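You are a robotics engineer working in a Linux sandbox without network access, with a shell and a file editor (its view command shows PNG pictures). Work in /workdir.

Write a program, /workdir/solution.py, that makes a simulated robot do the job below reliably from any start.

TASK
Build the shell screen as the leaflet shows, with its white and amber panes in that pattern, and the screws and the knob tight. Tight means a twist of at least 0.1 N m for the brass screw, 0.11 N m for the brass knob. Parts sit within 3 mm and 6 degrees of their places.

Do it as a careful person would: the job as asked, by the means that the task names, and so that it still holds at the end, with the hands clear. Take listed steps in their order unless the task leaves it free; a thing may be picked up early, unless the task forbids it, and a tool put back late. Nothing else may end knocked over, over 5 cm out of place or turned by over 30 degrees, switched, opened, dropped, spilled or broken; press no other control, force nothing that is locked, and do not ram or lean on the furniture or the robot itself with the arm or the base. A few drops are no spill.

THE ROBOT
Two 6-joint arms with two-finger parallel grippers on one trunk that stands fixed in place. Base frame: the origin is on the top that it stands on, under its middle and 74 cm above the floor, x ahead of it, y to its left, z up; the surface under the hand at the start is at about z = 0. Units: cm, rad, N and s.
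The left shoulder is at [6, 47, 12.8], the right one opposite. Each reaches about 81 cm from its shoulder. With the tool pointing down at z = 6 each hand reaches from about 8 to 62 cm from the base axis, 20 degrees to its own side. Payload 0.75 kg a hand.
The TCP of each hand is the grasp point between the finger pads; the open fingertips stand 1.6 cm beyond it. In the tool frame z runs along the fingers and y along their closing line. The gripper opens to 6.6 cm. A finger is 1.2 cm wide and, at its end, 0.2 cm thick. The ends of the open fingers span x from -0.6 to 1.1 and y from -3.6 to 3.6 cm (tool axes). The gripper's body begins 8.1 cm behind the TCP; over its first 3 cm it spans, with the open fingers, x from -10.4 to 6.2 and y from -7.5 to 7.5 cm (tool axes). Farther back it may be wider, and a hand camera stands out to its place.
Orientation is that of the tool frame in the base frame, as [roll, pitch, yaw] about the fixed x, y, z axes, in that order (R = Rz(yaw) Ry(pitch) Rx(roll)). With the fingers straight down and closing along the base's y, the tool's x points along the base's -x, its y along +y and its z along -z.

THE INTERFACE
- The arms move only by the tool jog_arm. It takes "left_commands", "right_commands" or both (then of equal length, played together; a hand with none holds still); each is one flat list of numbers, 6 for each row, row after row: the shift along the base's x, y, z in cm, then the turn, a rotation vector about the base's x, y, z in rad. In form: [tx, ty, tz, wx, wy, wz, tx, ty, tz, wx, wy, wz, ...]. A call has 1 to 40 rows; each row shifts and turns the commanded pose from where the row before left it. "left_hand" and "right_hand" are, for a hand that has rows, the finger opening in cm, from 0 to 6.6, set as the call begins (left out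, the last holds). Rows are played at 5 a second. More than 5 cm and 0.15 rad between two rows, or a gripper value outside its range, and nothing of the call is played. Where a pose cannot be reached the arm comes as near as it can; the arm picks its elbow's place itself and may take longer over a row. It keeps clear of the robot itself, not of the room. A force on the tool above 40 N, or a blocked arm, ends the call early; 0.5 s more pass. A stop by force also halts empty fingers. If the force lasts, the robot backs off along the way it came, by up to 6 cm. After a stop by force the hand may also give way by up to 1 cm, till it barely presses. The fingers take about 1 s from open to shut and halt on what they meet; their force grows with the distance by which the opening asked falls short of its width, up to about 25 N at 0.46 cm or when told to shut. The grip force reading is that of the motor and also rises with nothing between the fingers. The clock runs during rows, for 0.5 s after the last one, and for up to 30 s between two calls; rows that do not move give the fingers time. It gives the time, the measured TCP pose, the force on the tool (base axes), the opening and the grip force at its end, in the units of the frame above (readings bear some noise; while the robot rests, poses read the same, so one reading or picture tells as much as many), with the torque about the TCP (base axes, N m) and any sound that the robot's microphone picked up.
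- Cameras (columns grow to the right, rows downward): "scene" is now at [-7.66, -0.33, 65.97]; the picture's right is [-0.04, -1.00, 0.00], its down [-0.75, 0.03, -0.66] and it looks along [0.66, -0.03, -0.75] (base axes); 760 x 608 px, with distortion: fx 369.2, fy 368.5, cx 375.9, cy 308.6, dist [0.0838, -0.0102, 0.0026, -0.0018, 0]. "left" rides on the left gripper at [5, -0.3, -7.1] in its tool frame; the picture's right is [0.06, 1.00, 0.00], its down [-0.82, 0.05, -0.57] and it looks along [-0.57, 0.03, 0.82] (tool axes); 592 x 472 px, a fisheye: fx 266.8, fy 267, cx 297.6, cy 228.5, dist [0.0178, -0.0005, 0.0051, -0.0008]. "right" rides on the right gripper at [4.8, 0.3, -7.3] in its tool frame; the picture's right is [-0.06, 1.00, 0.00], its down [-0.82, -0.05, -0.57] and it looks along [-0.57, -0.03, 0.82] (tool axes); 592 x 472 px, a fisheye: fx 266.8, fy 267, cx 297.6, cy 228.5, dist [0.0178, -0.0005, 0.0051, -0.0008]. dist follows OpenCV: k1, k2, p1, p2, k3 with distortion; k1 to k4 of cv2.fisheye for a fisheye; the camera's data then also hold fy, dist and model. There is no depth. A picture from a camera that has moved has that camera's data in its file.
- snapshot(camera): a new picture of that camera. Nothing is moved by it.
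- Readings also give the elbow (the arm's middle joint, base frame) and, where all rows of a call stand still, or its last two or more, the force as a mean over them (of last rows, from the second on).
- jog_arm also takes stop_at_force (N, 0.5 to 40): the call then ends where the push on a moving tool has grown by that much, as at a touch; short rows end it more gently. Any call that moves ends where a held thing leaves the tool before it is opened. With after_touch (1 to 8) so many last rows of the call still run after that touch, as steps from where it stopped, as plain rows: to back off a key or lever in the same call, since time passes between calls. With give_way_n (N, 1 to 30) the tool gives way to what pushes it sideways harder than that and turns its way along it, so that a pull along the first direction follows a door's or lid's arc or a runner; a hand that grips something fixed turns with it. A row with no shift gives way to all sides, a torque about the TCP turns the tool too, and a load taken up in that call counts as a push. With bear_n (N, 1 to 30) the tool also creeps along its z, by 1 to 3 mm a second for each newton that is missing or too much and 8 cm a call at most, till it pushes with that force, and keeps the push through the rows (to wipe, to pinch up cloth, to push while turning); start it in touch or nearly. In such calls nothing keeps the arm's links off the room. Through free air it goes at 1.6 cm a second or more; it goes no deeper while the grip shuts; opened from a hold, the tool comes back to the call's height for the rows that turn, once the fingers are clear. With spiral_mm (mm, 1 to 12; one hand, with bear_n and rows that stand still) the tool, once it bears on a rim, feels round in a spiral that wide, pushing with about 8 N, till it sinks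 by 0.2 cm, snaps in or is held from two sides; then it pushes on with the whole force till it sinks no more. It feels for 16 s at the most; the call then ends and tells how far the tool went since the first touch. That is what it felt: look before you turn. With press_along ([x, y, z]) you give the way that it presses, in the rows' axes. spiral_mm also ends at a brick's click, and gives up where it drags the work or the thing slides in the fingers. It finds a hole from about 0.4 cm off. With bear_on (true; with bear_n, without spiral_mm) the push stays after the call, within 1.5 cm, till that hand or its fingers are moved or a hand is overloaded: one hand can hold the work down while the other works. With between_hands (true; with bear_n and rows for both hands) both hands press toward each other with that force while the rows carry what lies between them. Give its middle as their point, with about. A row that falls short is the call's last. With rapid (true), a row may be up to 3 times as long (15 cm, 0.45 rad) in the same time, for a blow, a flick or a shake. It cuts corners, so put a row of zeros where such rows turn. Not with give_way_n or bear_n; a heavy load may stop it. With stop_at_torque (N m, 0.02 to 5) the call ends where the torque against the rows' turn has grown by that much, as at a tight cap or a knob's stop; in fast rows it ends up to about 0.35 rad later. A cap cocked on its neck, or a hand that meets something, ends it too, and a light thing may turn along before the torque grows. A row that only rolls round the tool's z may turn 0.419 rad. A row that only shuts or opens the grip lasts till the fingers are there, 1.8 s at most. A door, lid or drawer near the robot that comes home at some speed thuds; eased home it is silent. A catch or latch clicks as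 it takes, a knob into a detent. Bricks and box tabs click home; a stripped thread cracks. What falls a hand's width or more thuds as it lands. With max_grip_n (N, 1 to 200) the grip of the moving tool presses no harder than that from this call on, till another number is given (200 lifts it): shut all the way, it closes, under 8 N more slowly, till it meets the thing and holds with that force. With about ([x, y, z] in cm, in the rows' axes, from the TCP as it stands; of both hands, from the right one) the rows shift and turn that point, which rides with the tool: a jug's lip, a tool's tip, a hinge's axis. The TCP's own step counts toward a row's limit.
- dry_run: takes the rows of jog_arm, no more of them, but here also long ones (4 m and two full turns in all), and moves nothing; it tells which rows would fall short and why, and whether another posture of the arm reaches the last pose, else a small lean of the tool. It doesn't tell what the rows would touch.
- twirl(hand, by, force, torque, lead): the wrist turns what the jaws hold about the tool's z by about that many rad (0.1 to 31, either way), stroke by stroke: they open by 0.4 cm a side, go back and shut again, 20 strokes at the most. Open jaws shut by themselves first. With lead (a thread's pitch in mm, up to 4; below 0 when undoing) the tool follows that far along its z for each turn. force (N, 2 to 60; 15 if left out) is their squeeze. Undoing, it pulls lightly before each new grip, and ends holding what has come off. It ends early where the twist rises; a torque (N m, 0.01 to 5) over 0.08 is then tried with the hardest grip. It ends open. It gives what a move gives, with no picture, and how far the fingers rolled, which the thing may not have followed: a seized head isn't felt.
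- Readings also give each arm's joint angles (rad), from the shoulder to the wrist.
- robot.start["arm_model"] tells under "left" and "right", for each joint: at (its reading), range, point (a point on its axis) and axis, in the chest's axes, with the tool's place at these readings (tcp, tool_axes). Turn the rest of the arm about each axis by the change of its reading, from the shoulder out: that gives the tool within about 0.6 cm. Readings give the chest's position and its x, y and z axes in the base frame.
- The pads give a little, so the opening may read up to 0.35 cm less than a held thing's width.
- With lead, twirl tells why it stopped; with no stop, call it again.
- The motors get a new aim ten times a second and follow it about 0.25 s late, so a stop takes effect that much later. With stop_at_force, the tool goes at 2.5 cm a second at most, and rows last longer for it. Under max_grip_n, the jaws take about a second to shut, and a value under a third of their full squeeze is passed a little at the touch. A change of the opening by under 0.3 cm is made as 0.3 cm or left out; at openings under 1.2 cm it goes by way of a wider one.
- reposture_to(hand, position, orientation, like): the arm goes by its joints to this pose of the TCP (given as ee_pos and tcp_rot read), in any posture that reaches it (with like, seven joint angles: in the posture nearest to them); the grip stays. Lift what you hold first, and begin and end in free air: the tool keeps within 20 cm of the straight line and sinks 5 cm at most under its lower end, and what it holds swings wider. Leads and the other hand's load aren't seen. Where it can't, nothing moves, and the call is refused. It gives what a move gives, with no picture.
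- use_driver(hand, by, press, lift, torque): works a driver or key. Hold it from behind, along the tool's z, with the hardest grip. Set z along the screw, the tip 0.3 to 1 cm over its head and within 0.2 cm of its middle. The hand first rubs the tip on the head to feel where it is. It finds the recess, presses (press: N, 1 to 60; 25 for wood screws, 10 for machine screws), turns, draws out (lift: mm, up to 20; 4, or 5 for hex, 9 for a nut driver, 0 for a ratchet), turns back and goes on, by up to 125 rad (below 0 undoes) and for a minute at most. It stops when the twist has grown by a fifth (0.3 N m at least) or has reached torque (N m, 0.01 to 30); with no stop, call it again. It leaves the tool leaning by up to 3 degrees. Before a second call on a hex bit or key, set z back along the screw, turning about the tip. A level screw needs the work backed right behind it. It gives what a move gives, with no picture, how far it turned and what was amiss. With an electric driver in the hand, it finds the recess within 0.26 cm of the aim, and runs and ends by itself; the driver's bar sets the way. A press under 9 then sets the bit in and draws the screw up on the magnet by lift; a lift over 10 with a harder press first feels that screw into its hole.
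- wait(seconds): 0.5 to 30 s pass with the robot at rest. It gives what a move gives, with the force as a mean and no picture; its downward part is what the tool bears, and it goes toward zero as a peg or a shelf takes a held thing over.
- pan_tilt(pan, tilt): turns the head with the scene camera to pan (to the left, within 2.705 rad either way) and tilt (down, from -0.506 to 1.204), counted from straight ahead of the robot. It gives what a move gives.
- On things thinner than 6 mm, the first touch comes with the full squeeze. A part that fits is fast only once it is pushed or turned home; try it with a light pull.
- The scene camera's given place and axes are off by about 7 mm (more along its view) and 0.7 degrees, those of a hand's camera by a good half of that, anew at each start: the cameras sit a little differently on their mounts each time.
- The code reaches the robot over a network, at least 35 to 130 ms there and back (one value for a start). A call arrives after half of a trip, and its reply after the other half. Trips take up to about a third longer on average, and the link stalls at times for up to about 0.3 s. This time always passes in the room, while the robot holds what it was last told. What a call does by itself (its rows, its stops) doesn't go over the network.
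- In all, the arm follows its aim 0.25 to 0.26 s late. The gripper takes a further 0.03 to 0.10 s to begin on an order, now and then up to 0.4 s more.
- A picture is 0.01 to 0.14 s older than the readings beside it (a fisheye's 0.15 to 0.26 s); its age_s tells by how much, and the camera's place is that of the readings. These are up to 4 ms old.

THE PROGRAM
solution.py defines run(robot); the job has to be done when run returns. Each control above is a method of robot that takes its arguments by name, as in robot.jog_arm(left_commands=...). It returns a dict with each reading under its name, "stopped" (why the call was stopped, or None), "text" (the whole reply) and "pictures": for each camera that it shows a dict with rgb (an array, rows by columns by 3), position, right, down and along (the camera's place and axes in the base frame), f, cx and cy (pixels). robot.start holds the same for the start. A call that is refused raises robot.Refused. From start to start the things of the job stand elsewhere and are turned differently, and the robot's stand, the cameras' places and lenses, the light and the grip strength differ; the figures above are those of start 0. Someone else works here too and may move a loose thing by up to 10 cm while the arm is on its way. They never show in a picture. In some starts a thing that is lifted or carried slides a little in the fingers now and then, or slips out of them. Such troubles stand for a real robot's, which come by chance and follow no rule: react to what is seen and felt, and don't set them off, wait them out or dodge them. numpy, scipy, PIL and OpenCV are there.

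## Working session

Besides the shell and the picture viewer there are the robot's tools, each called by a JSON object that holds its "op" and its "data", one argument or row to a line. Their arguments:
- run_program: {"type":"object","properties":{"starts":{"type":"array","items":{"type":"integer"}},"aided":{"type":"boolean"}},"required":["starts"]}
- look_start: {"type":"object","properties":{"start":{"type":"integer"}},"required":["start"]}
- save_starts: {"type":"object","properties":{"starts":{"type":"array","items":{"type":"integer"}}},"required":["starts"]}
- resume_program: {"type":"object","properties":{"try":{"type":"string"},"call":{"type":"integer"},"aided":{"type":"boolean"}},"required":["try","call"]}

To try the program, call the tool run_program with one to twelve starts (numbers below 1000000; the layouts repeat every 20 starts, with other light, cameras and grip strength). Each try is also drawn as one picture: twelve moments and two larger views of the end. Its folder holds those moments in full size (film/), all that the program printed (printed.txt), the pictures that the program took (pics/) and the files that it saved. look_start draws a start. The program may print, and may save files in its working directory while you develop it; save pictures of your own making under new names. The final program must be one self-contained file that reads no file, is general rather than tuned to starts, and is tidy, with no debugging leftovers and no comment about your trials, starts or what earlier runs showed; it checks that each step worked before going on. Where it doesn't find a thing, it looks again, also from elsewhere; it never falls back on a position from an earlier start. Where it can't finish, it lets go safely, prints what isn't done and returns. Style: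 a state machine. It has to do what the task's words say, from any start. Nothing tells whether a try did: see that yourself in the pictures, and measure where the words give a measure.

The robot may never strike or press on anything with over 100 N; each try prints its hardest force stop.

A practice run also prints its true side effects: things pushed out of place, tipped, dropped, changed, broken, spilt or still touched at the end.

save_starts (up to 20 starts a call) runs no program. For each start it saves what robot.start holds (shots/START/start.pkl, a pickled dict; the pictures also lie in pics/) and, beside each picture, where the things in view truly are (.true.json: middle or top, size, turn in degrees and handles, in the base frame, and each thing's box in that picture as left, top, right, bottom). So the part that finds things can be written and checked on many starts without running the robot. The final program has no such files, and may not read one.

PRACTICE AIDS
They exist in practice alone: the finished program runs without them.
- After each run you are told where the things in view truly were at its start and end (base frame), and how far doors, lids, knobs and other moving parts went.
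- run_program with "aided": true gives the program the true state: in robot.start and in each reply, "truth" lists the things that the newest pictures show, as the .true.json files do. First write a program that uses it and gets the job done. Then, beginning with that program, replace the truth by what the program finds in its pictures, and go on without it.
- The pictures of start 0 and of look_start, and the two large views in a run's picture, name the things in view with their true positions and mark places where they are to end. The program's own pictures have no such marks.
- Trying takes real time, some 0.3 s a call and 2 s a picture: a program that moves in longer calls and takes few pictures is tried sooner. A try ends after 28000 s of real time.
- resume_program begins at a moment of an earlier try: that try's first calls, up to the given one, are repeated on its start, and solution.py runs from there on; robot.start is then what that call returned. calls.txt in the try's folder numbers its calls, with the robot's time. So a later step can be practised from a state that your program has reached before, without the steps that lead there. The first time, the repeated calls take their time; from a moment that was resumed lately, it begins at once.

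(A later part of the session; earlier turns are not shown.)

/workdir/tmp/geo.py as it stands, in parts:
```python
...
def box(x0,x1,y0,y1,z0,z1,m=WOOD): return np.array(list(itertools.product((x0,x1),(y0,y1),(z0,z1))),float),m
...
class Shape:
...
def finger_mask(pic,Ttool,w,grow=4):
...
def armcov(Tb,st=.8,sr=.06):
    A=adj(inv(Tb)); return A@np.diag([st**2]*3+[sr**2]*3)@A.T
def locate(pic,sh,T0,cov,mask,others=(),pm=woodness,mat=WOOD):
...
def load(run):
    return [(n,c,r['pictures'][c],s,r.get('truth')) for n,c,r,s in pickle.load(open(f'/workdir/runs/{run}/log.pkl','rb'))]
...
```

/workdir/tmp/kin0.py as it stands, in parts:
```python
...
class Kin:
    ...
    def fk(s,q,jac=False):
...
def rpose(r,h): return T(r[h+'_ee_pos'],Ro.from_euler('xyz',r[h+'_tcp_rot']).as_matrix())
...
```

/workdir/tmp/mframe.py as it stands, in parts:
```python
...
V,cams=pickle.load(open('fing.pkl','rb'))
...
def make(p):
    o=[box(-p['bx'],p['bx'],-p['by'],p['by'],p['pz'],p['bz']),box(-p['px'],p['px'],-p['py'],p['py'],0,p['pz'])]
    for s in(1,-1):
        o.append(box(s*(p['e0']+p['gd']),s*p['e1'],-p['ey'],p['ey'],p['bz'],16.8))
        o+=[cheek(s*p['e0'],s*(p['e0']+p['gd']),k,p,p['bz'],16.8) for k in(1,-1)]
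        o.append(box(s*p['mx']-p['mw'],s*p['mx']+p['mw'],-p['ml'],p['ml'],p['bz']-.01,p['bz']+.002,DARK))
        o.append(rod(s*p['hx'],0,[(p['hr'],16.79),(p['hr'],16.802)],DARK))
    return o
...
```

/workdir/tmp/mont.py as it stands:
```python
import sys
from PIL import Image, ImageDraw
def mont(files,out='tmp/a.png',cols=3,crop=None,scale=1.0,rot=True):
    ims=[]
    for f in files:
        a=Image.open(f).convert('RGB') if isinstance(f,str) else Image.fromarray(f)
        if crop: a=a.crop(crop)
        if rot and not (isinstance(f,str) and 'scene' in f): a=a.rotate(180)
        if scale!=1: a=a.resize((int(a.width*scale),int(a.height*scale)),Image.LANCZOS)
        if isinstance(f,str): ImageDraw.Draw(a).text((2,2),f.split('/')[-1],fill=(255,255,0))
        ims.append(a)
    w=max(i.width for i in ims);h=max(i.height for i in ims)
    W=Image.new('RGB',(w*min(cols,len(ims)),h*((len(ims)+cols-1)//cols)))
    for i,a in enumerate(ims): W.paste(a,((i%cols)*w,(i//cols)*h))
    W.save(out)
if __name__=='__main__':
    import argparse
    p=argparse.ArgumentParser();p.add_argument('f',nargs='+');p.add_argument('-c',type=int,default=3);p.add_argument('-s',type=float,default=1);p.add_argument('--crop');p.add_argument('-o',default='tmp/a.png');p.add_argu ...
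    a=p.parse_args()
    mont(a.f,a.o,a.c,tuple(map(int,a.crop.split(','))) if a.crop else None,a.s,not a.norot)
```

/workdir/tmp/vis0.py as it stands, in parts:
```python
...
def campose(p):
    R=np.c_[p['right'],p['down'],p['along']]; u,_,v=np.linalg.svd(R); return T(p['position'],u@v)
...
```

```bash
cd /workdir; python3 -c "
import pickle,json
s=pickle.load(open('shots/0/start.pkl','rb'))
for k,v in s.items():
    if k=='pictures':
        for c,p in v.items(): print(c,{a:(b if a!='rgb' else b.shape) for a,b in p.items()})
    else: print(k,v)
print(open('shots/0/pics/000_scene.true.json').read()[:3000])
"; ls shots/0/pics; python3 - <<'E'
import pickle
for run in ['002_start0','003_start0','004_start0','005_start0']:
    L=pickle.load(open(f'/workdir/runs/{run}/log.pkl','rb'))
    print(run,[(l[0],l[1]) for l in L])
E
```

```text
stopped None
text time_s: 0.0
left_ee_pos: [33.73, 10.97, 23.17]
left_tcp_rot: [3.131, -0.007, 3.141]
left_ft_force: [-0.1, -1.9, 0.8]
left_torque: [0.05, 0.02, 0.02]
left_gripper_width: 6.59
left_grip_force: 0.1
left_joint angles: [0.915, 0.356, 0.0, 1.072, 0.0, 1.728, 0.913]
left_elbow: [15.81, 34.3, 38.8]
right_ee_pos: [32.51, -14.06, 23.24]
right_tcp_rot: [-3.133, -0.007, -3.14]
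right_ft_force: [-0.1, 0.5, -0.9]
right_torque: [0.0, -0.02, 0.01]
right_gripper_width: 6.59
right_grip_force: 0.0
right_joint angles: [0.894, 0.23, 0.0, 1.255, 0.0, 1.669, 0.89]
right_elbow: [13.9, -37.2, 40.71]
chest position: [0.0, -0.01, 12.78]
chest axes: [[1.0, 0.0, 0.0], [0.0, 1.0, 0.0], [0.0, 0.0, 1.0]]
head pan, tilt: [-0.038, 0.85]
time_s 0.0
left_ee_pos [33.73, 10.97, 23.17]
left_tcp_rot [3.131, -0.007, 3.141]
left_ft_force [-0.1, -1.9, 0.8]
left_torque [0.05, 0.02, 0.02]
left_gripper_width 6.59
left_grip_force 0.1
left_joint angles [0.915, 0.356, 0.0, 1.072, 0.0, 1.728, 0.913]
left_elbow [15.81, 34.3, 38.8]
right_ee_pos [32.51, -14.06, 23.24]
right_tcp_rot [-3.133, -0.007, -3.14]
right_ft_force [-0.1, 0.5, -0.9]
right_torque [0.0, -0.02, 0.01]
right_gripper_width 6.59
right_grip_force 0.0
right_joint angles [0.894, 0.23, 0.0, 1.255, 0.0, 1.669, 0.89]
right_elbow [13.9, -37.2, 40.71]
chest position [0.0, -0.01, 12.78]
chest axes [[1.0, 0.0, 0.0], [0.0, 1.0, 0.0], [0.0, 0.0, 1.0]]
head pan, tilt [-0.038, 0.85]
scene {'position': array([-7.66, -0.33, 65.97]), 'right': array([-0.0392, -0.9992,  0.    ]), 'down': array([-0.7511,  0.0294, -0.6595]), 'along': array([ 0.659 , -0.0258, -0.7517]), 'f': 369.2, 'cx': 375.9, 'cy': 308.6, 'fy': 368.5, 'dist': array([ 0.0838, -0.0102,  0.0026, -0.0018,  0.    ]), 'model': 'radial', 'age_s': 0.036, 'rgb': (608, 760, 3)}
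right {'position': array([ 27.85, -13.77,  30.68]), 'right': array([ 0.0577,  0.9983, -0.0085]), 'down': array([ 0.821 , -0.0427,  0.5693]), 'along': array([ 0.568 , -0.0399, -0.822 ]), 'f': 266.8, 'cx': 297.6, 'cy': 228.5, 'fy': 267.0, 'dist': array([ 0.0178, -0.0005,  0.0051, -0.0008]), 'model': 'fisheye', 'age_s': 0.229, 'rgb': (472, 592, 3)}
left {'position': array([28.81, 10.65, 30.35]), 'right': array([-0.059 ,  0.9982,  0.0127]), 'down': array([0.8209, 0.0413, 0.5695]), 'along': array([ 0.5679,  0.0441, -0.8219]), 'f': 266.8, 'cx': 297.6, 'cy': 228.5, 'fy': 267.0, 'dist': array([ 0.0178, -0.0005,  0.0051, -0.0008]), 'model': 'fisheye', 'age_s': 0.213, 'rgb': (472, 592, 3)}
arm_model {'left': {'at': [0.91473, 0.35657, 0.00017, 1.07076, 0.0, 1.72823, 0.91298], 'range': [[-3.05433, 3.05433], [-1.81514, 1.22173], [0.0, 0.0], [0.03491, 3.10669], [-3.05433, 3.05433], [-1.8326, 2.19911], [-3.05433, 3.05433]], 'point': [[6.0, 47.0, -4.8], [6.0, 47.0, 0.0], [6.0, 47.0, 0.0], [15.79, 34.28, 26.04], [27.87, 18.6, 28.9], [33.9, 10.76, 30.33], [33.82, 10.87, 19.86]], 'axis': [[0.0, 0.0, -1.0], [0.7924, 0.61, 0.0], [0.0, 0.0, 0.0], [0.7924, 0.61, 0.0], [-0.6038, 0.7842, -0.143], [0.7924, 0.61, 0.0], [0.0084, -0.011, 0.9999]], 'slides': [False, False, False, False, False, False, False], 'tcp': [33.74, 10.98, 10.36], 'tool_axes': [[-1.0, 0.0008, 0.0076], [0.0009, 0.9999, 0.011], [-0.0076, 0.011, -0.9999]]}, 'right': {'at': [0.89308, 0.23003, 0.0, 1.25542, 0.0007, 1.66871, 0.89064], 'range': [[-3.05433, 3.05433], [-1.81514, 1.22173], [0.0, 0.0], [0.03491, 3.10669], [-3.05433, 3.05433], [-1.8326, 2.19911], [-3.05433, 3.05433]], 'point': [[6.0, -47.0, -4.8], [6.0, -47.0, 0.0], [6.0, -47.0, 0.0], [13.92, -37.16, 27.86], [26.42, -21.63, 29.56], [32.67, -13.87, 30.42], [32.58, -13.97,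 19.94]], 'axis': [[0.0, 0.0, 1.0], [-0.779, 0.627, 0.0], [0.0, 0.0, 0.0], [-0.779, 0.627, 0.0], [0.6247, 0.7762, 0.0853], [-0.779, 0.627, 0.0006], [-0.0083, -0.0094, -0.9999]], 'slides': [False, False, False, False, False, False, False], 'tcp': [32.51, -14.06, 10.44], 'tool_axes': [[-1.0, -0.0017, 0.0076], [-0.0018, 1.0, -0.0093], [-0.0076, -0.0094, -0.9999]]}}
{"time_s": 0.0, "things": [{"name": "screen frame", "centre": [34.3, 2.7, 8.4], "size": [25.0, 10.0, 16.8], "yaw": -4.0, "tilt": 0, "foot_top_z": [0.0, 16.8], "box": [324, 269, 381, 421]}, {"name": "white pane", "centre": [24.2, 33.4, 3.4], "size": [6.0, 0.2, 6.0], "yaw": -100.0, "tilt": 0, "foot_top_z": [0.4, 6.4], "box": [160, 397, 203, 415]}, {"name": "amber pane", "centre": [36.1, 31.3, 3.4], "size": [6.0, 0.2, 6.0], "yaw": -100.0, "tilt": 0, "foot_top_z": [0.4, 6.4], "box": [194, 342, 229, 359]}, {"name": "white pane", "centre": [28.2, 32.7, 3.4], "size": [6.0, 0.2, 6.0], "yaw": -100.0, "tilt": 0, "foot_top_z": [0.4, 6.4], "box": [172, 377, 213, 395]}, {"name": "amber pane", "centre": [40.0, 30.6, 3.4], "size": [6.0, 0.2, 6.0], "yaw": -100.0, "tilt": 0, "foot_top_z": [0.4, 6.4], "box": [203, 326, 238, 343]}, {"name": "white pane", "centre": [32.1, 32.0, 3.4], "size": [6.0, 0.2, 6.0], "yaw": -100.0, "tilt": 0, "foot_top_z": [0.4, 6.4], "box": [184, 359, 223, 376]}, {"name": "amber pane", "centre": [43.9, 29.9, 3.4], "size": [6.0, 0.2, 6.0], "yaw": -100.0, "tilt": 0, "foot_top_z": [0.4, 6.4], "box": [212, 311, 246, 329]}, {"name": "grooved post", "centre": [26.2, 21.9, 8.3], "size": [1.5, 1.6, 15.7], "yaw": -100.0, "tilt": 0, "foot_top_z": [0.5, 16.2], "box": [225, 351, 259, 402]}, {"name": "grooved post", "centre": [38.0, 19.8, 8.3], "size": [1.5, 1.6, 15.7], "yaw": -100.0, "tilt": 0, "foot_top_z": [0.5, 16.2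], "box": [253, 298, 279, 349]}, {"name": "cross bar", "centre": [35.1, -28.7, 1.2], "size": [6.0, 1.2, 1.6], "yaw": -94.0, "tilt": 0, "foot_top_z": [0.4, 2.0], "box": [490, 349, 520, 359]}, {"name": "cross bar", "centre": [30.3, -28.1, 1.2], "size": [6.0, 1.2, 1.6], "yaw": -103.0, "tilt": 0, "foot_top_z": [0.4, 2.0], "box": [492, 367, 525, 380]}, {"name": "cross bar", "centre": [25.6, -27.4, 1.2], "size": [6.0, 1.2, 1.6], "yaw": -96.0, "tilt": 0, "foot_top_z": [0.4, 2.0], "box": [495, 389, 529, 400]}, {"name": "top rail", "centre": [34.0, -21.7, 1.9], "size": [24.1, 2.5, 2.9], "yaw": -8.0, "tilt": 0, "foot_top_z": [0.4, 3.3], "box": [462, 312, 485, 416]}, {"name": "brass screw", "centre": [41.7, -35.8, 1.4], "size": [1.1, 1.1, 2.0], "yaw": -98.0, "tilt": 0, "foot_top_z": [0.4, 2.4], "box": [528, 323, 533, 329]}, {"name": "brass screw", "centre": [41.3, -39.3, 1.4], "size": [1.1, 1.1, 2.0], "yaw": -98.0, "tilt": 0, "foot_top_z": [0.4, 2.4], "box": [544, 324, 550, 330]}, {"name": "brass knob", "centre": [42.0, -29.6, 1.8], "size": [2.6, 2.6, 2.8], "yaw": -98.0, "tilt": 0, "foot_top_z": [0.4, 3.2], "box": [493, 321, 507, 334]}]}
000_left.json
000_left.png
000_left.true.json
000_right.json
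000_right.png
000_right.true.json
000_scene.json
000_scene.png
000_scene.true.json
002_start0 [('scene', 'scene'), ('bar', 'right'), ('bar2', 'right'), ('screws', 'right'), ('screws2', 'right'), ('knob', 'right'), ('driver', 'right'), ('railend', 'right'), ('railmid', 'right'), ('frame_side', 'right'), ('frame_side2', 'right'), ('post_top', 'right'), ('post', 'left'), ('post2', 'left'), ('pane', 'left')]
003_start0 [('open6.6', 'left'), ('open4', 'left'), ('open2.5', 'left'), ('open1.6', 'left'), ('open0.8', 'left'), ('open0', 'left'), ('grip_side', 'right'), ('grip_side_shut', 'right'), ('grip_front', 'right'), ('post_pre', 'left'), ('post_at', 'left'), ('post_grip', 'left'), ('post_lift', 'left'), ('tenon_a', 'right'), ('tenon_b', 'right'), ('tenon_c', 'right'), ('tenon_d', 'right')]
004_start0 [('f_along', 'right'), ('f_along2', 'right'), ('f_top', 'right'), ('f_side_hi', 'right'), ('f_side', 'right'), ('f_low', 'right'), ('f_diag', 'right'), ('e_top', 'right'), ('e_in', 'right'), ('x', 'right'), ('f_mort', 'right'), ('r_top', 'right'), ('r_side', 'right'), ('r_end', 'right'), ('b_top', 'right'), ('b_near', 'right'), ('s_top', 'right'), ('l_top', 'left'), ('l_diag', 'left'), ('p_top', 'left'), ('p_mouth', 'left'), ('pane_face', 'left'), ('pane_edge', 'left'), ('scene', 'scene')]
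005_start0 [('pre', 'left'), ('at', 'left'), ('grip', 'left'), ('drag1', 'left'), ('drag2', 'left'), ('drag3', 'left'), ('after', 'left'), ('s0', 'left'), ('j0', 'left'), ('j1', 'left'), ('j2', 'left'), ('j3', 'left'), ('j4', 'left'), ('j5', 'left'), ('j6', 'left'), ('j7', 'left'), ('j8', 'left'), ('j9', 'left'), ('j10', 'left'), ('j11', 'left'), ('j12', 'left'), ('j13', 'left'), ('f_side_hi', 'right'), ('f_side', 'right'), ('f_low', 'right'), ('f_diag', 'right'), ('x', 'right'), ('e_top', 'right'), ('e_in', 'right'), ('x', 'right'), ('f_mort', 'right'), ('r_top', 'right'), ('r_side', 'right'), ('r_end', 'right'), ('b_top', 'right'), ('b_near', 'right'), ('s_top', 'right'), ('scene', 'scene')]
```

```bash
cd /workdir; python3 - <<'E'
import pickle,sys
sys.path.insert(0,'tmp')
from mont import mont
from PIL import Image
L=pickle.load(open('runs/004_start0/log.pkl','rb'))
D={l[0]:l[2]['pictures'][l[1]]['rgb'] for l in L}
mont([D[k] for k in 'l_top l_diag p_top p_mouth pane_face pane_edge'.split()],'tmp/a.png',3)
L=pickle.load(open('runs/003_start0/log.pkl','rb'))
D={l[0]:l[2]['pictures'][l[1]]['rgb'] for l in L}
mont([D[k] for k in 'post_at post_grip post_lift tenon_a tenon_b grip_front'.split()],'tmp/b.png',3)
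E
```

```text
(no output)
```

View /workdir/tmp/a.png

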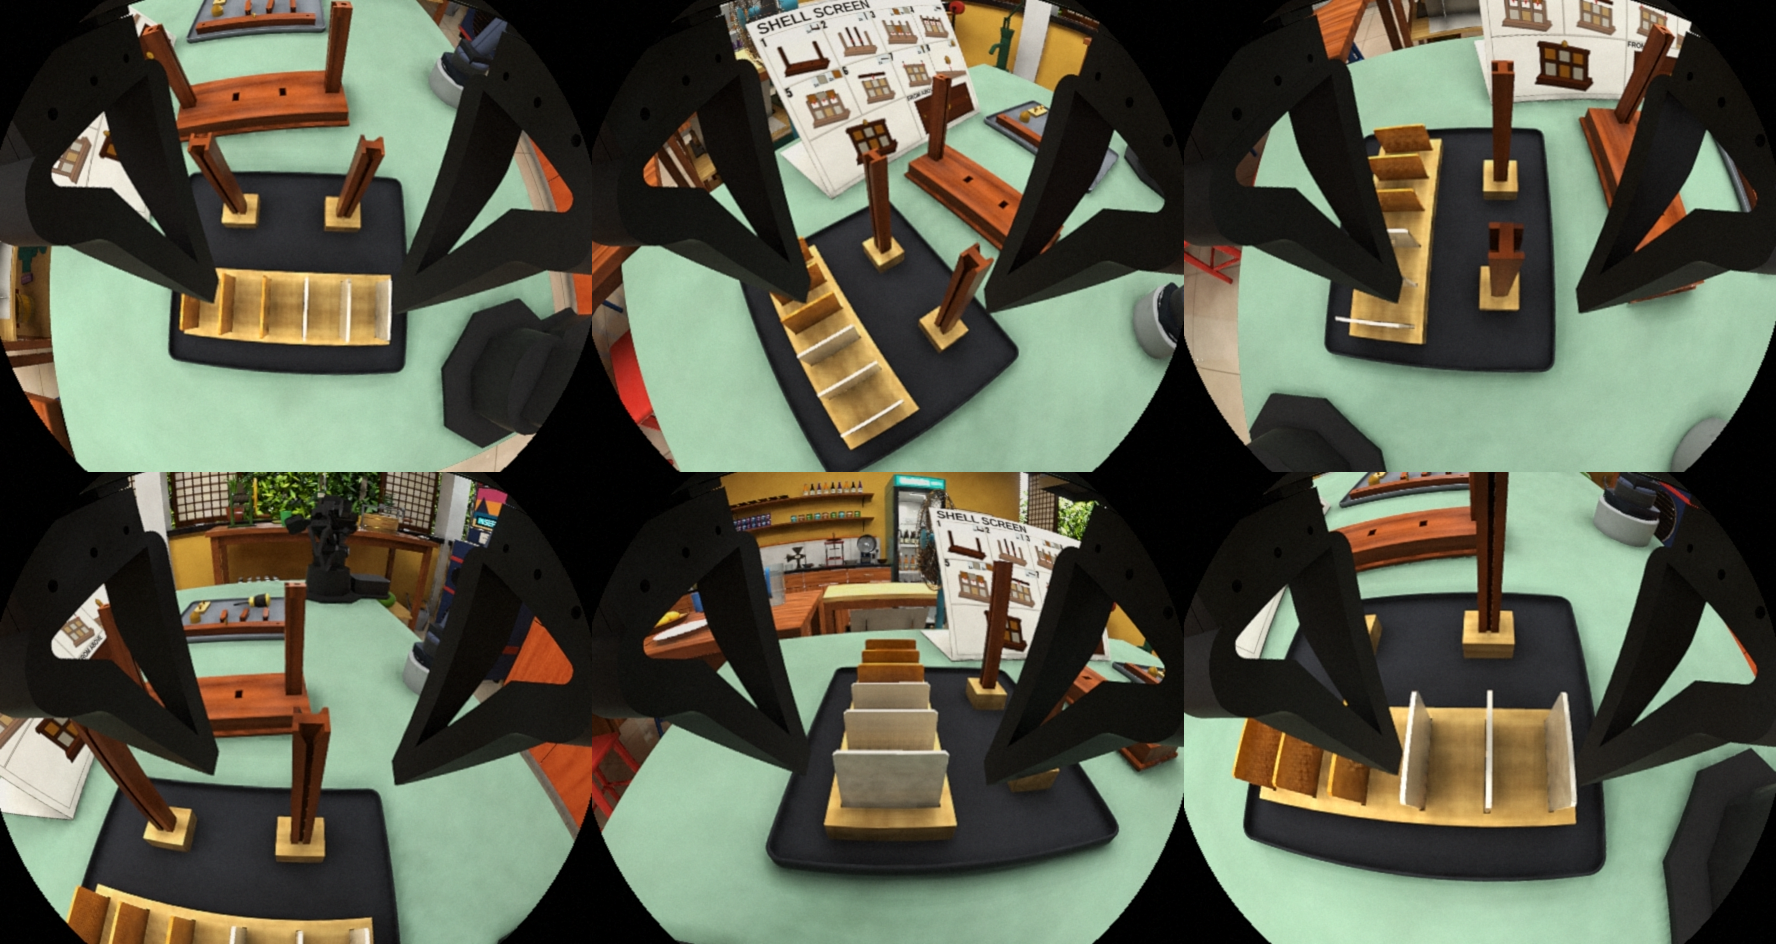

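View /workdir/tmp/b.png

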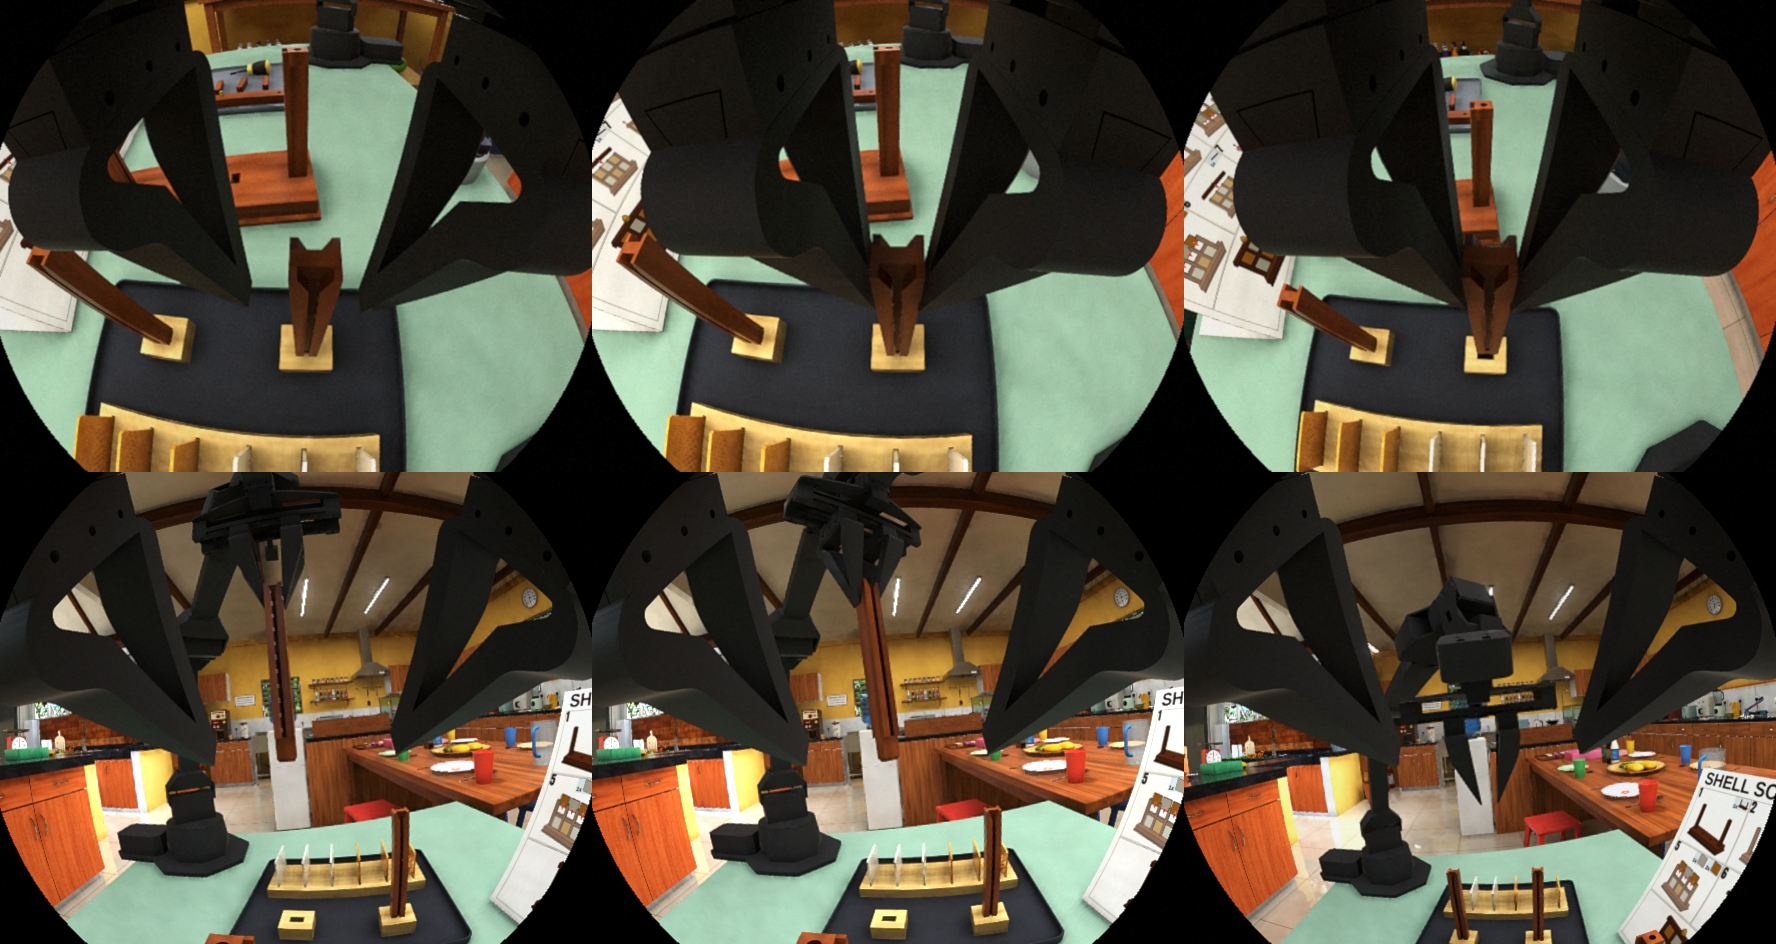

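```bash
cd /workdir/tmp; cat > kcal.py <<'E'
from mframe import *
P=dict(bx=12.14,by=4.4,bz=2.91,px=12.5,py=5.,pz=.79,e0=9.36,e1=11.41,ey=.8,gd=.48,gw=.18,gm=.55,fz=1.0,mx=3.37,mw=.478,ml=.823,hx=10.6,hr=.315)
o=make(P); o[1]=box(-12.5,12.5,-5,5,.22,.79); sh=Shape(o)
L=pickle.load(open('../runs/005_start0/log.pkl','rb'))
F=T([23.2,4,0],rz(-9)); out=[]
for n,c,r,s in L[6:31]:
    pic=r['pictures'][c]; T0=inv(campose(pic))@F; cov=armcov(T0); mask=finger_mask(pic,cams[0,c],6.59)
    Tb,C,e,o,sc=locate(pic,sh,T0,cov,mask)
    out.append((n,c,Tb,C,rq(s,c),rpose(s,c),campose(pic)))
    Tt=F@inv(Tb)@cams[0,c]; R=rpose(s,c)
    print(n,c,round(sc,2),np.median(np.abs(o[3])).round(2),rq(s,c),Tt[:3,3]-R[:3,3],np.degrees(lg(Tt@inv(R))[3:]))
pickle.dump(out,open('kcal.pkl','wb'))
E
python3 kcal.py
```

```text
after left 0.53 0.24 [1.42 0.2  1.37 0.   1.59 0.9 ] [ 0.18 -0.57 -0.19] [ 0.03 -3.36 -1.17]
s0 left 0.52 0.17 [ 1.19  0.35  1.13 -0.    1.65  1.03] [ 0.17 -0.4  -0.13] [ 0.84 -3.35 -0.82]
j0 left 0.51 0.19 [1.19 0.38 1.08 0.   1.7  1.03] [ 0.14 -0.42 -0.15] [ 0.8  -3.48 -0.76]
j1 left 0.52 0.21 [1.16 0.38 1.15 0.01 1.64 0.96] [ 0.13 -0.37 -0.21] [ 0.94 -3.42 -0.95]
j2 left 0.51 0.23 [1.22 0.37 1.18 0.02 1.61 1.03] [ 0.19 -0.39 -0.21] [ 0.68 -3.2  -1.08]
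j3 left 0.51 0.21 [1.17 0.37 1.16 0.01 1.65 1.05] [ 0.16 -0.37 -0.2 ] [ 0.87 -3.4  -0.92]
j4 left 0.52 0.16 [1.17 0.37 1.13 0.01 1.65 0.98] [ 0.15 -0.34 -0.16] [ 0.83 -3.38 -0.86]
j5 left 0.52 0.24 [ 1.21  0.37  1.13 -0.01  1.65  1.07] [ 0.19 -0.4  -0.14] [ 0.69 -3.33 -0.98]
j6 left 0.51 0.26 [1.2  0.41 1.03 0.01 1.76 1.09] [ 0.19 -0.39 -0.16] [ 0.73 -3.28 -0.77]
j7 left 0.51 0.21 [ 1.2   0.41  1.09 -0.08  1.7   1.02] [ 0.12 -0.41 -0.09] [ 0.83 -3.5  -0.96]
j8 left 0.53 0.19 [ 1.16  0.4   1.1  -0.02  1.69  0.96] [ 0.14 -0.36 -0.13] [ 0.84 -3.37 -0.93]
j9 left 0.51 0.23 [1.19 0.37 1.15 0.04 1.65 1.06] [ 0.15 -0.4  -0.2 ] [ 0.81 -3.38 -0.91]
j10 left 0.54 0.22 [ 1.2   0.38  1.04 -0.    1.7   1.03] [ 0.13 -0.42 -0.11] [ 0.69 -3.41 -0.73]
j11 left 0.52 0.2 [ 1.17  0.38  1.1  -0.01  1.69  0.93] [ 0.13 -0.37 -0.14] [ 0.81 -3.49 -0.85]
j12 left 0.53 0.18 [ 1.18  0.43  0.97 -0.01  1.78  0.97] [ 0.11 -0.41 -0.14] [ 0.79 -3.4  -0.57]
j13 left 0.53 0.25 [1.17 0.31 1.24 0.03 1.59 0.98] [ 0.18 -0.36 -0.17] [ 0.84 -3.37 -1.08]
f_side_hi right 0.5 0.17 [ 1.15  0.03  1.57  0.08  1.29 -0.28] [-0.1  -0.11  0.46] [1.01 2.24 0.49]
f_side right 0.51 0.29 [ 1.03 -0.22  2.32  0.77  0.42 -1.  ] [0.3  0.02 0.52] [ 1.46  1.48 -0.47]
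f_low right 0.44 0.26 [ 0.98  0.22  2.    0.65  0.44 -0.96] [0.38 0.09 0.36] [ 1.4   1.51 -0.55]
f_diag right 0.44 0.17 [ 0.69  0.25  1.62  0.56  1.26 -1.59] [0.27 0.11 0.59] [2.15 1.39 0.14]
x right 0.58 0.19 [ 0.95  0.15  1.52  0.1   1.36 -0.47] [ 0.01 -0.02  0.3 ] [1.52 2.04 0.4 ]
e_top right 0.41 0.21 [ 1.02  0.54  0.91  0.08  1.54 -0.39] [-0.   -0.07  0.28] [1.58 2.17 0.8 ]
e_in right 0.45 0.14 [1.16 0.66 0.69 0.   1.78 0.79] [-0.13 -0.22  0.29] [1.35 2.08 1.03]
x right 0.51 0.22 [ 1.22  0.57  0.88  0.01  1.73 -0.18] [-0.18 -0.21  0.36] [1.13 2.28 0.75]
f_mort right 0.54 0.28 [ 1.23  0.72  0.98 -0.01  1.61 -0.18] [-0.21 -0.09  0.28] [0.92 2.48 0.26]
```

```bash
cd /workdir/tmp; cat > kcal2.py <<'E'
from geo import *
np.set_printoptions(precision=3,suppress=True,linewidth=170)
V,cams=pickle.load(open('fing.pkl','rb'))
st=pickle.load(open('../shots/0/start.pkl','rb'))
K={h:Kin(st,h) for h in('left','right')}
D=pickle.load(open('kcal.pkl','rb'))
def grav(k,q):
    # gravity torque shape: point masses at elbow, wrist, tcp
    M,J=k.fk(q,True)
    return J[2]/50
for mode in('q','q+cam','q+sag','q+sag+cam','tool','q+tool'):
    def model(x,c,q):
        i=3+(c=='right')*24; k=K[c]; d=x[i:i+6].copy()
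        if 'sag' in mode: d+=x[i+6:i+12]*grav(k,q)
        M=k.fk(q+d)
        if 'tool' in mode: M=M@ex(x[i+18:i+24])
        M=M@inv(cams[0,c])
        if 'cam' in mode: M=M@ex(x[i+12:i+18])
        return M
    def res(x):
        F=T([23.2+x[0],4+x[1],0],rz(-9+x[2])); r=[x[:3]/[.05,.05,.5]]
        for i in(3,27): r+=[x[i:i+6]/(.05 if 'q' in mode else 1e-5),x[i+6:i+12]/.05,x[i+12:i+18]/([.05]*3+[.005]*3),x[i+18:i+24]/([.5]*3+[.05]*3)]
        for n,c,Tb,C,q,R,_ in D:
            e=lg(inv(Tb)@inv(model(x,c,q))@F); r.append(np.linalg.solve(np.linalg.cholesky(C*.3+np.diag([.01**2]*3+[.0005**2]*3)),e))
        return np.concatenate(r)
    s=least_squares(res,np.zeros(51)); x=s.x
    print(mode,'cost',s.cost,x[:3]); print(x[3:].reshape(8,6))
    F=T([23.2+x[0],4+x[1],0],rz(-9+x[2]))
    E=np.array([np.r_[(model(x,c,q)@cams[0,c])[:3,3]-(F@inv(Tb)@cams[0,c])[:3,3],np.degrees(lg(model(x,c,q)@Tb@inv(F))[3:])] for n,c,Tb,C,q,R,_ in D])
    print(E[:16].std(0),E[16:].std(0))
    if mode=='q+sag+cam': print(E)
E
python3 kcal2.py
```

```text
q cost 663.6268478234767 [ 0.08   0.155 -0.758]
[[ 0.023  0.004  0.001 -0.06  -0.014 -0.01 ]
 [-0.    -0.     0.     0.    -0.     0.   ]
 [ 0.     0.     0.     0.    -0.    -0.   ]
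 [ 0.     0.    -0.    -0.     0.    -0.   ]
 [-0.012 -0.002 -0.008  0.04   0.008 -0.006]
 [ 0.     0.     0.     0.     0.     0.   ]
 [ 0.     0.     0.     0.     0.     0.   ]
 [ 0.     0.     0.     0.     0.     0.   ]]
[0.029 0.014 0.034 0.054 0.089 0.051] [0.075 0.049 0.052 0.134 0.087 0.064]
q+cam cost 404.1871321561751 [ 0.164  0.073 -0.822]
[[ 0.02  -0.004  0.017 -0.061 -0.027 -0.005]
 [-0.     0.    -0.     0.     0.    -0.   ]
 [-0.217  0.115 -0.099  0.004 -0.002  0.009]
 [-0.    -0.     0.     0.     0.    -0.   ]
 [-0.015 -0.002 -0.008  0.039  0.009 -0.009]
 [ 0.    -0.    -0.    -0.    -0.     0.   ]
 [-0.028 -0.09  -0.029 -0.004  0.003  0.004]
 [ 0.     0.     0.     0.     0.     0.   ]]
[0.026 0.013 0.031 0.051 0.092 0.051] [0.071 0.045 0.05  0.144 0.107 0.096]
q+sag cost 559.4312706709094 [ 0.183  0.168 -0.757]
[[ 0.021  0.031 -0.018 -0.06  -0.014 -0.012]
 [ 0.     0.029 -0.031 -0.016  0.021  0.   ]
 [ 0.     0.     0.     0.    -0.    -0.   ]
 [-0.    -0.    -0.     0.    -0.     0.   ]
 [-0.014  0.005 -0.004  0.042  0.008 -0.008]
 [-0.     0.006  0.009 -0.002 -0.026  0.   ]
 [ 0.     0.     0.     0.     0.     0.   ]
 [ 0.     0.     0.     0.     0.     0.   ]]
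[0.027 0.019 0.037 0.051 0.088 0.05 ] [0.07  0.042 0.058 0.113 0.086 0.066]
q+sag+cam cost 364.0240982089376 [ 0.197  0.124 -0.813]
[[ 0.018  0.016 -0.003 -0.06  -0.023 -0.009]
 [ 0.     0.018 -0.025 -0.01   0.022 -0.   ]
 [-0.145  0.054 -0.116  0.001 -0.002  0.007]
 [ 0.     0.     0.     0.    -0.     0.   ]
 [-0.016  0.004 -0.01   0.041  0.01  -0.01 ]
 [-0.     0.004  0.001 -0.006 -0.015 -0.   ]
 [-0.006 -0.097  0.003 -0.005  0.003  0.002]
 [ 0.     0.     0.     0.     0.     0.   ]]
[0.024 0.013 0.034 0.048 0.09  0.051] [0.067 0.037 0.055 0.131 0.096 0.088]
[[-0.009 -0.02  -0.064  0.028 -0.152  0.085]
 [ 0.057  0.009  0.011 -0.088 -0.019  0.041]
 [ 0.015  0.012 -0.07   0.09   0.08   0.006]
 [-0.011  0.011  0.05  -0.061  0.114 -0.125]
 [-0.004  0.004  0.04  -0.067 -0.15   0.056]
 [ 0.038  0.022  0.02  -0.008  0.064 -0.035]
 [ 0.024 -0.014 -0.042  0.002 -0.009 -0.028]
 [-0.018 -0.027 -0.01  -0.018 -0.053 -0.037]
 [-0.002 -0.005 -0.013  0.032 -0.051  0.03 ]
 [ 0.041 -0.008 -0.012 -0.008  0.151 -0.07 ]
 [ 0.029  0.011  0.031 -0.017  0.059 -0.034]
 [-0.014  0.005 -0.017  0.009  0.1   -0.038]
 [-0.018 -0.004 -0.042  0.075  0.051 -0.065]
 [ 0.041 -0.004  0.007 -0.012  0.053  0.025]
 [ 0.001  0.014  0.017 -0.039  0.13  -0.027]
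 [-0.014  0.015 -0.013 -0.059 -0.045 -0.008]
 [-0.069  0.002 -0.145  0.209 -0.116  0.033]
 [ 0.082  0.042 -0.054  0.081  0.021  0.118]
 [ 0.036 -0.052  0.03   0.071  0.032  0.066]
 [-0.001  0.075 -0.03  -0.115  0.067  0.082]
 [-0.015  0.021 -0.013 -0.008 -0.11  -0.181]
 [-0.145 -0.008  0.028 -0.129 -0.1   -0.007]
 [-0.088  0.05   0.025 -0.142 -0.261 -0.061]
 [ 0.022  0.015 -0.073  0.023 -0.02   0.019]
 [ 0.029 -0.023  0.014  0.231 -0.119 -0.083]]
tool cost 15799.864115618464 [ 0.982 -0.372 -0.212]
[[-0.     0.    -0.    -0.    -0.    -0.   ]
 [ 0.     0.     0.    -0.    -0.     0.   ]
 [ 0.    -0.     0.    -0.    -0.    -0.   ]
 [-1.287 -0.543  0.137 -0.025 -0.054  0.018]
 [ 0.    -0.    -0.     0.    -0.     0.   ]
 [ 0.     0.     0.    -0.    -0.    -0.   ]
 [ 0.     0.    -0.    -0.     0.    -0.   ]
 [ 0.173 -1.015 -0.467 -0.031 -0.022  0.006]]
[0.087 0.073 0.038 0.194 0.086 0.183] [0.281 0.27  0.186 0.772 0.86  1.013]
q+tool cost 378.50700195023614 [ 0.201  0.05  -0.856]
[[ 0.019 -0.007  0.024 -0.062 -0.033 -0.008]
 [-0.     0.    -0.    -0.    -0.     0.   ]
 [ 0.     0.    -0.     0.     0.    -0.   ]
 [-0.035 -0.301 -0.216 -0.005  0.006  0.008]
 [-0.016 -0.002 -0.008  0.039  0.009 -0.004]
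 [-0.    -0.     0.     0.     0.    -0.   ]
 [-0.     0.     0.    -0.    -0.    -0.   ]
 [ 0.071 -0.001  0.012 -0.005 -0.004 -0.004]]
[0.029 0.017 0.03  0.051 0.093 0.053] [0.071 0.045 0.051 0.144 0.11  0.097]
```

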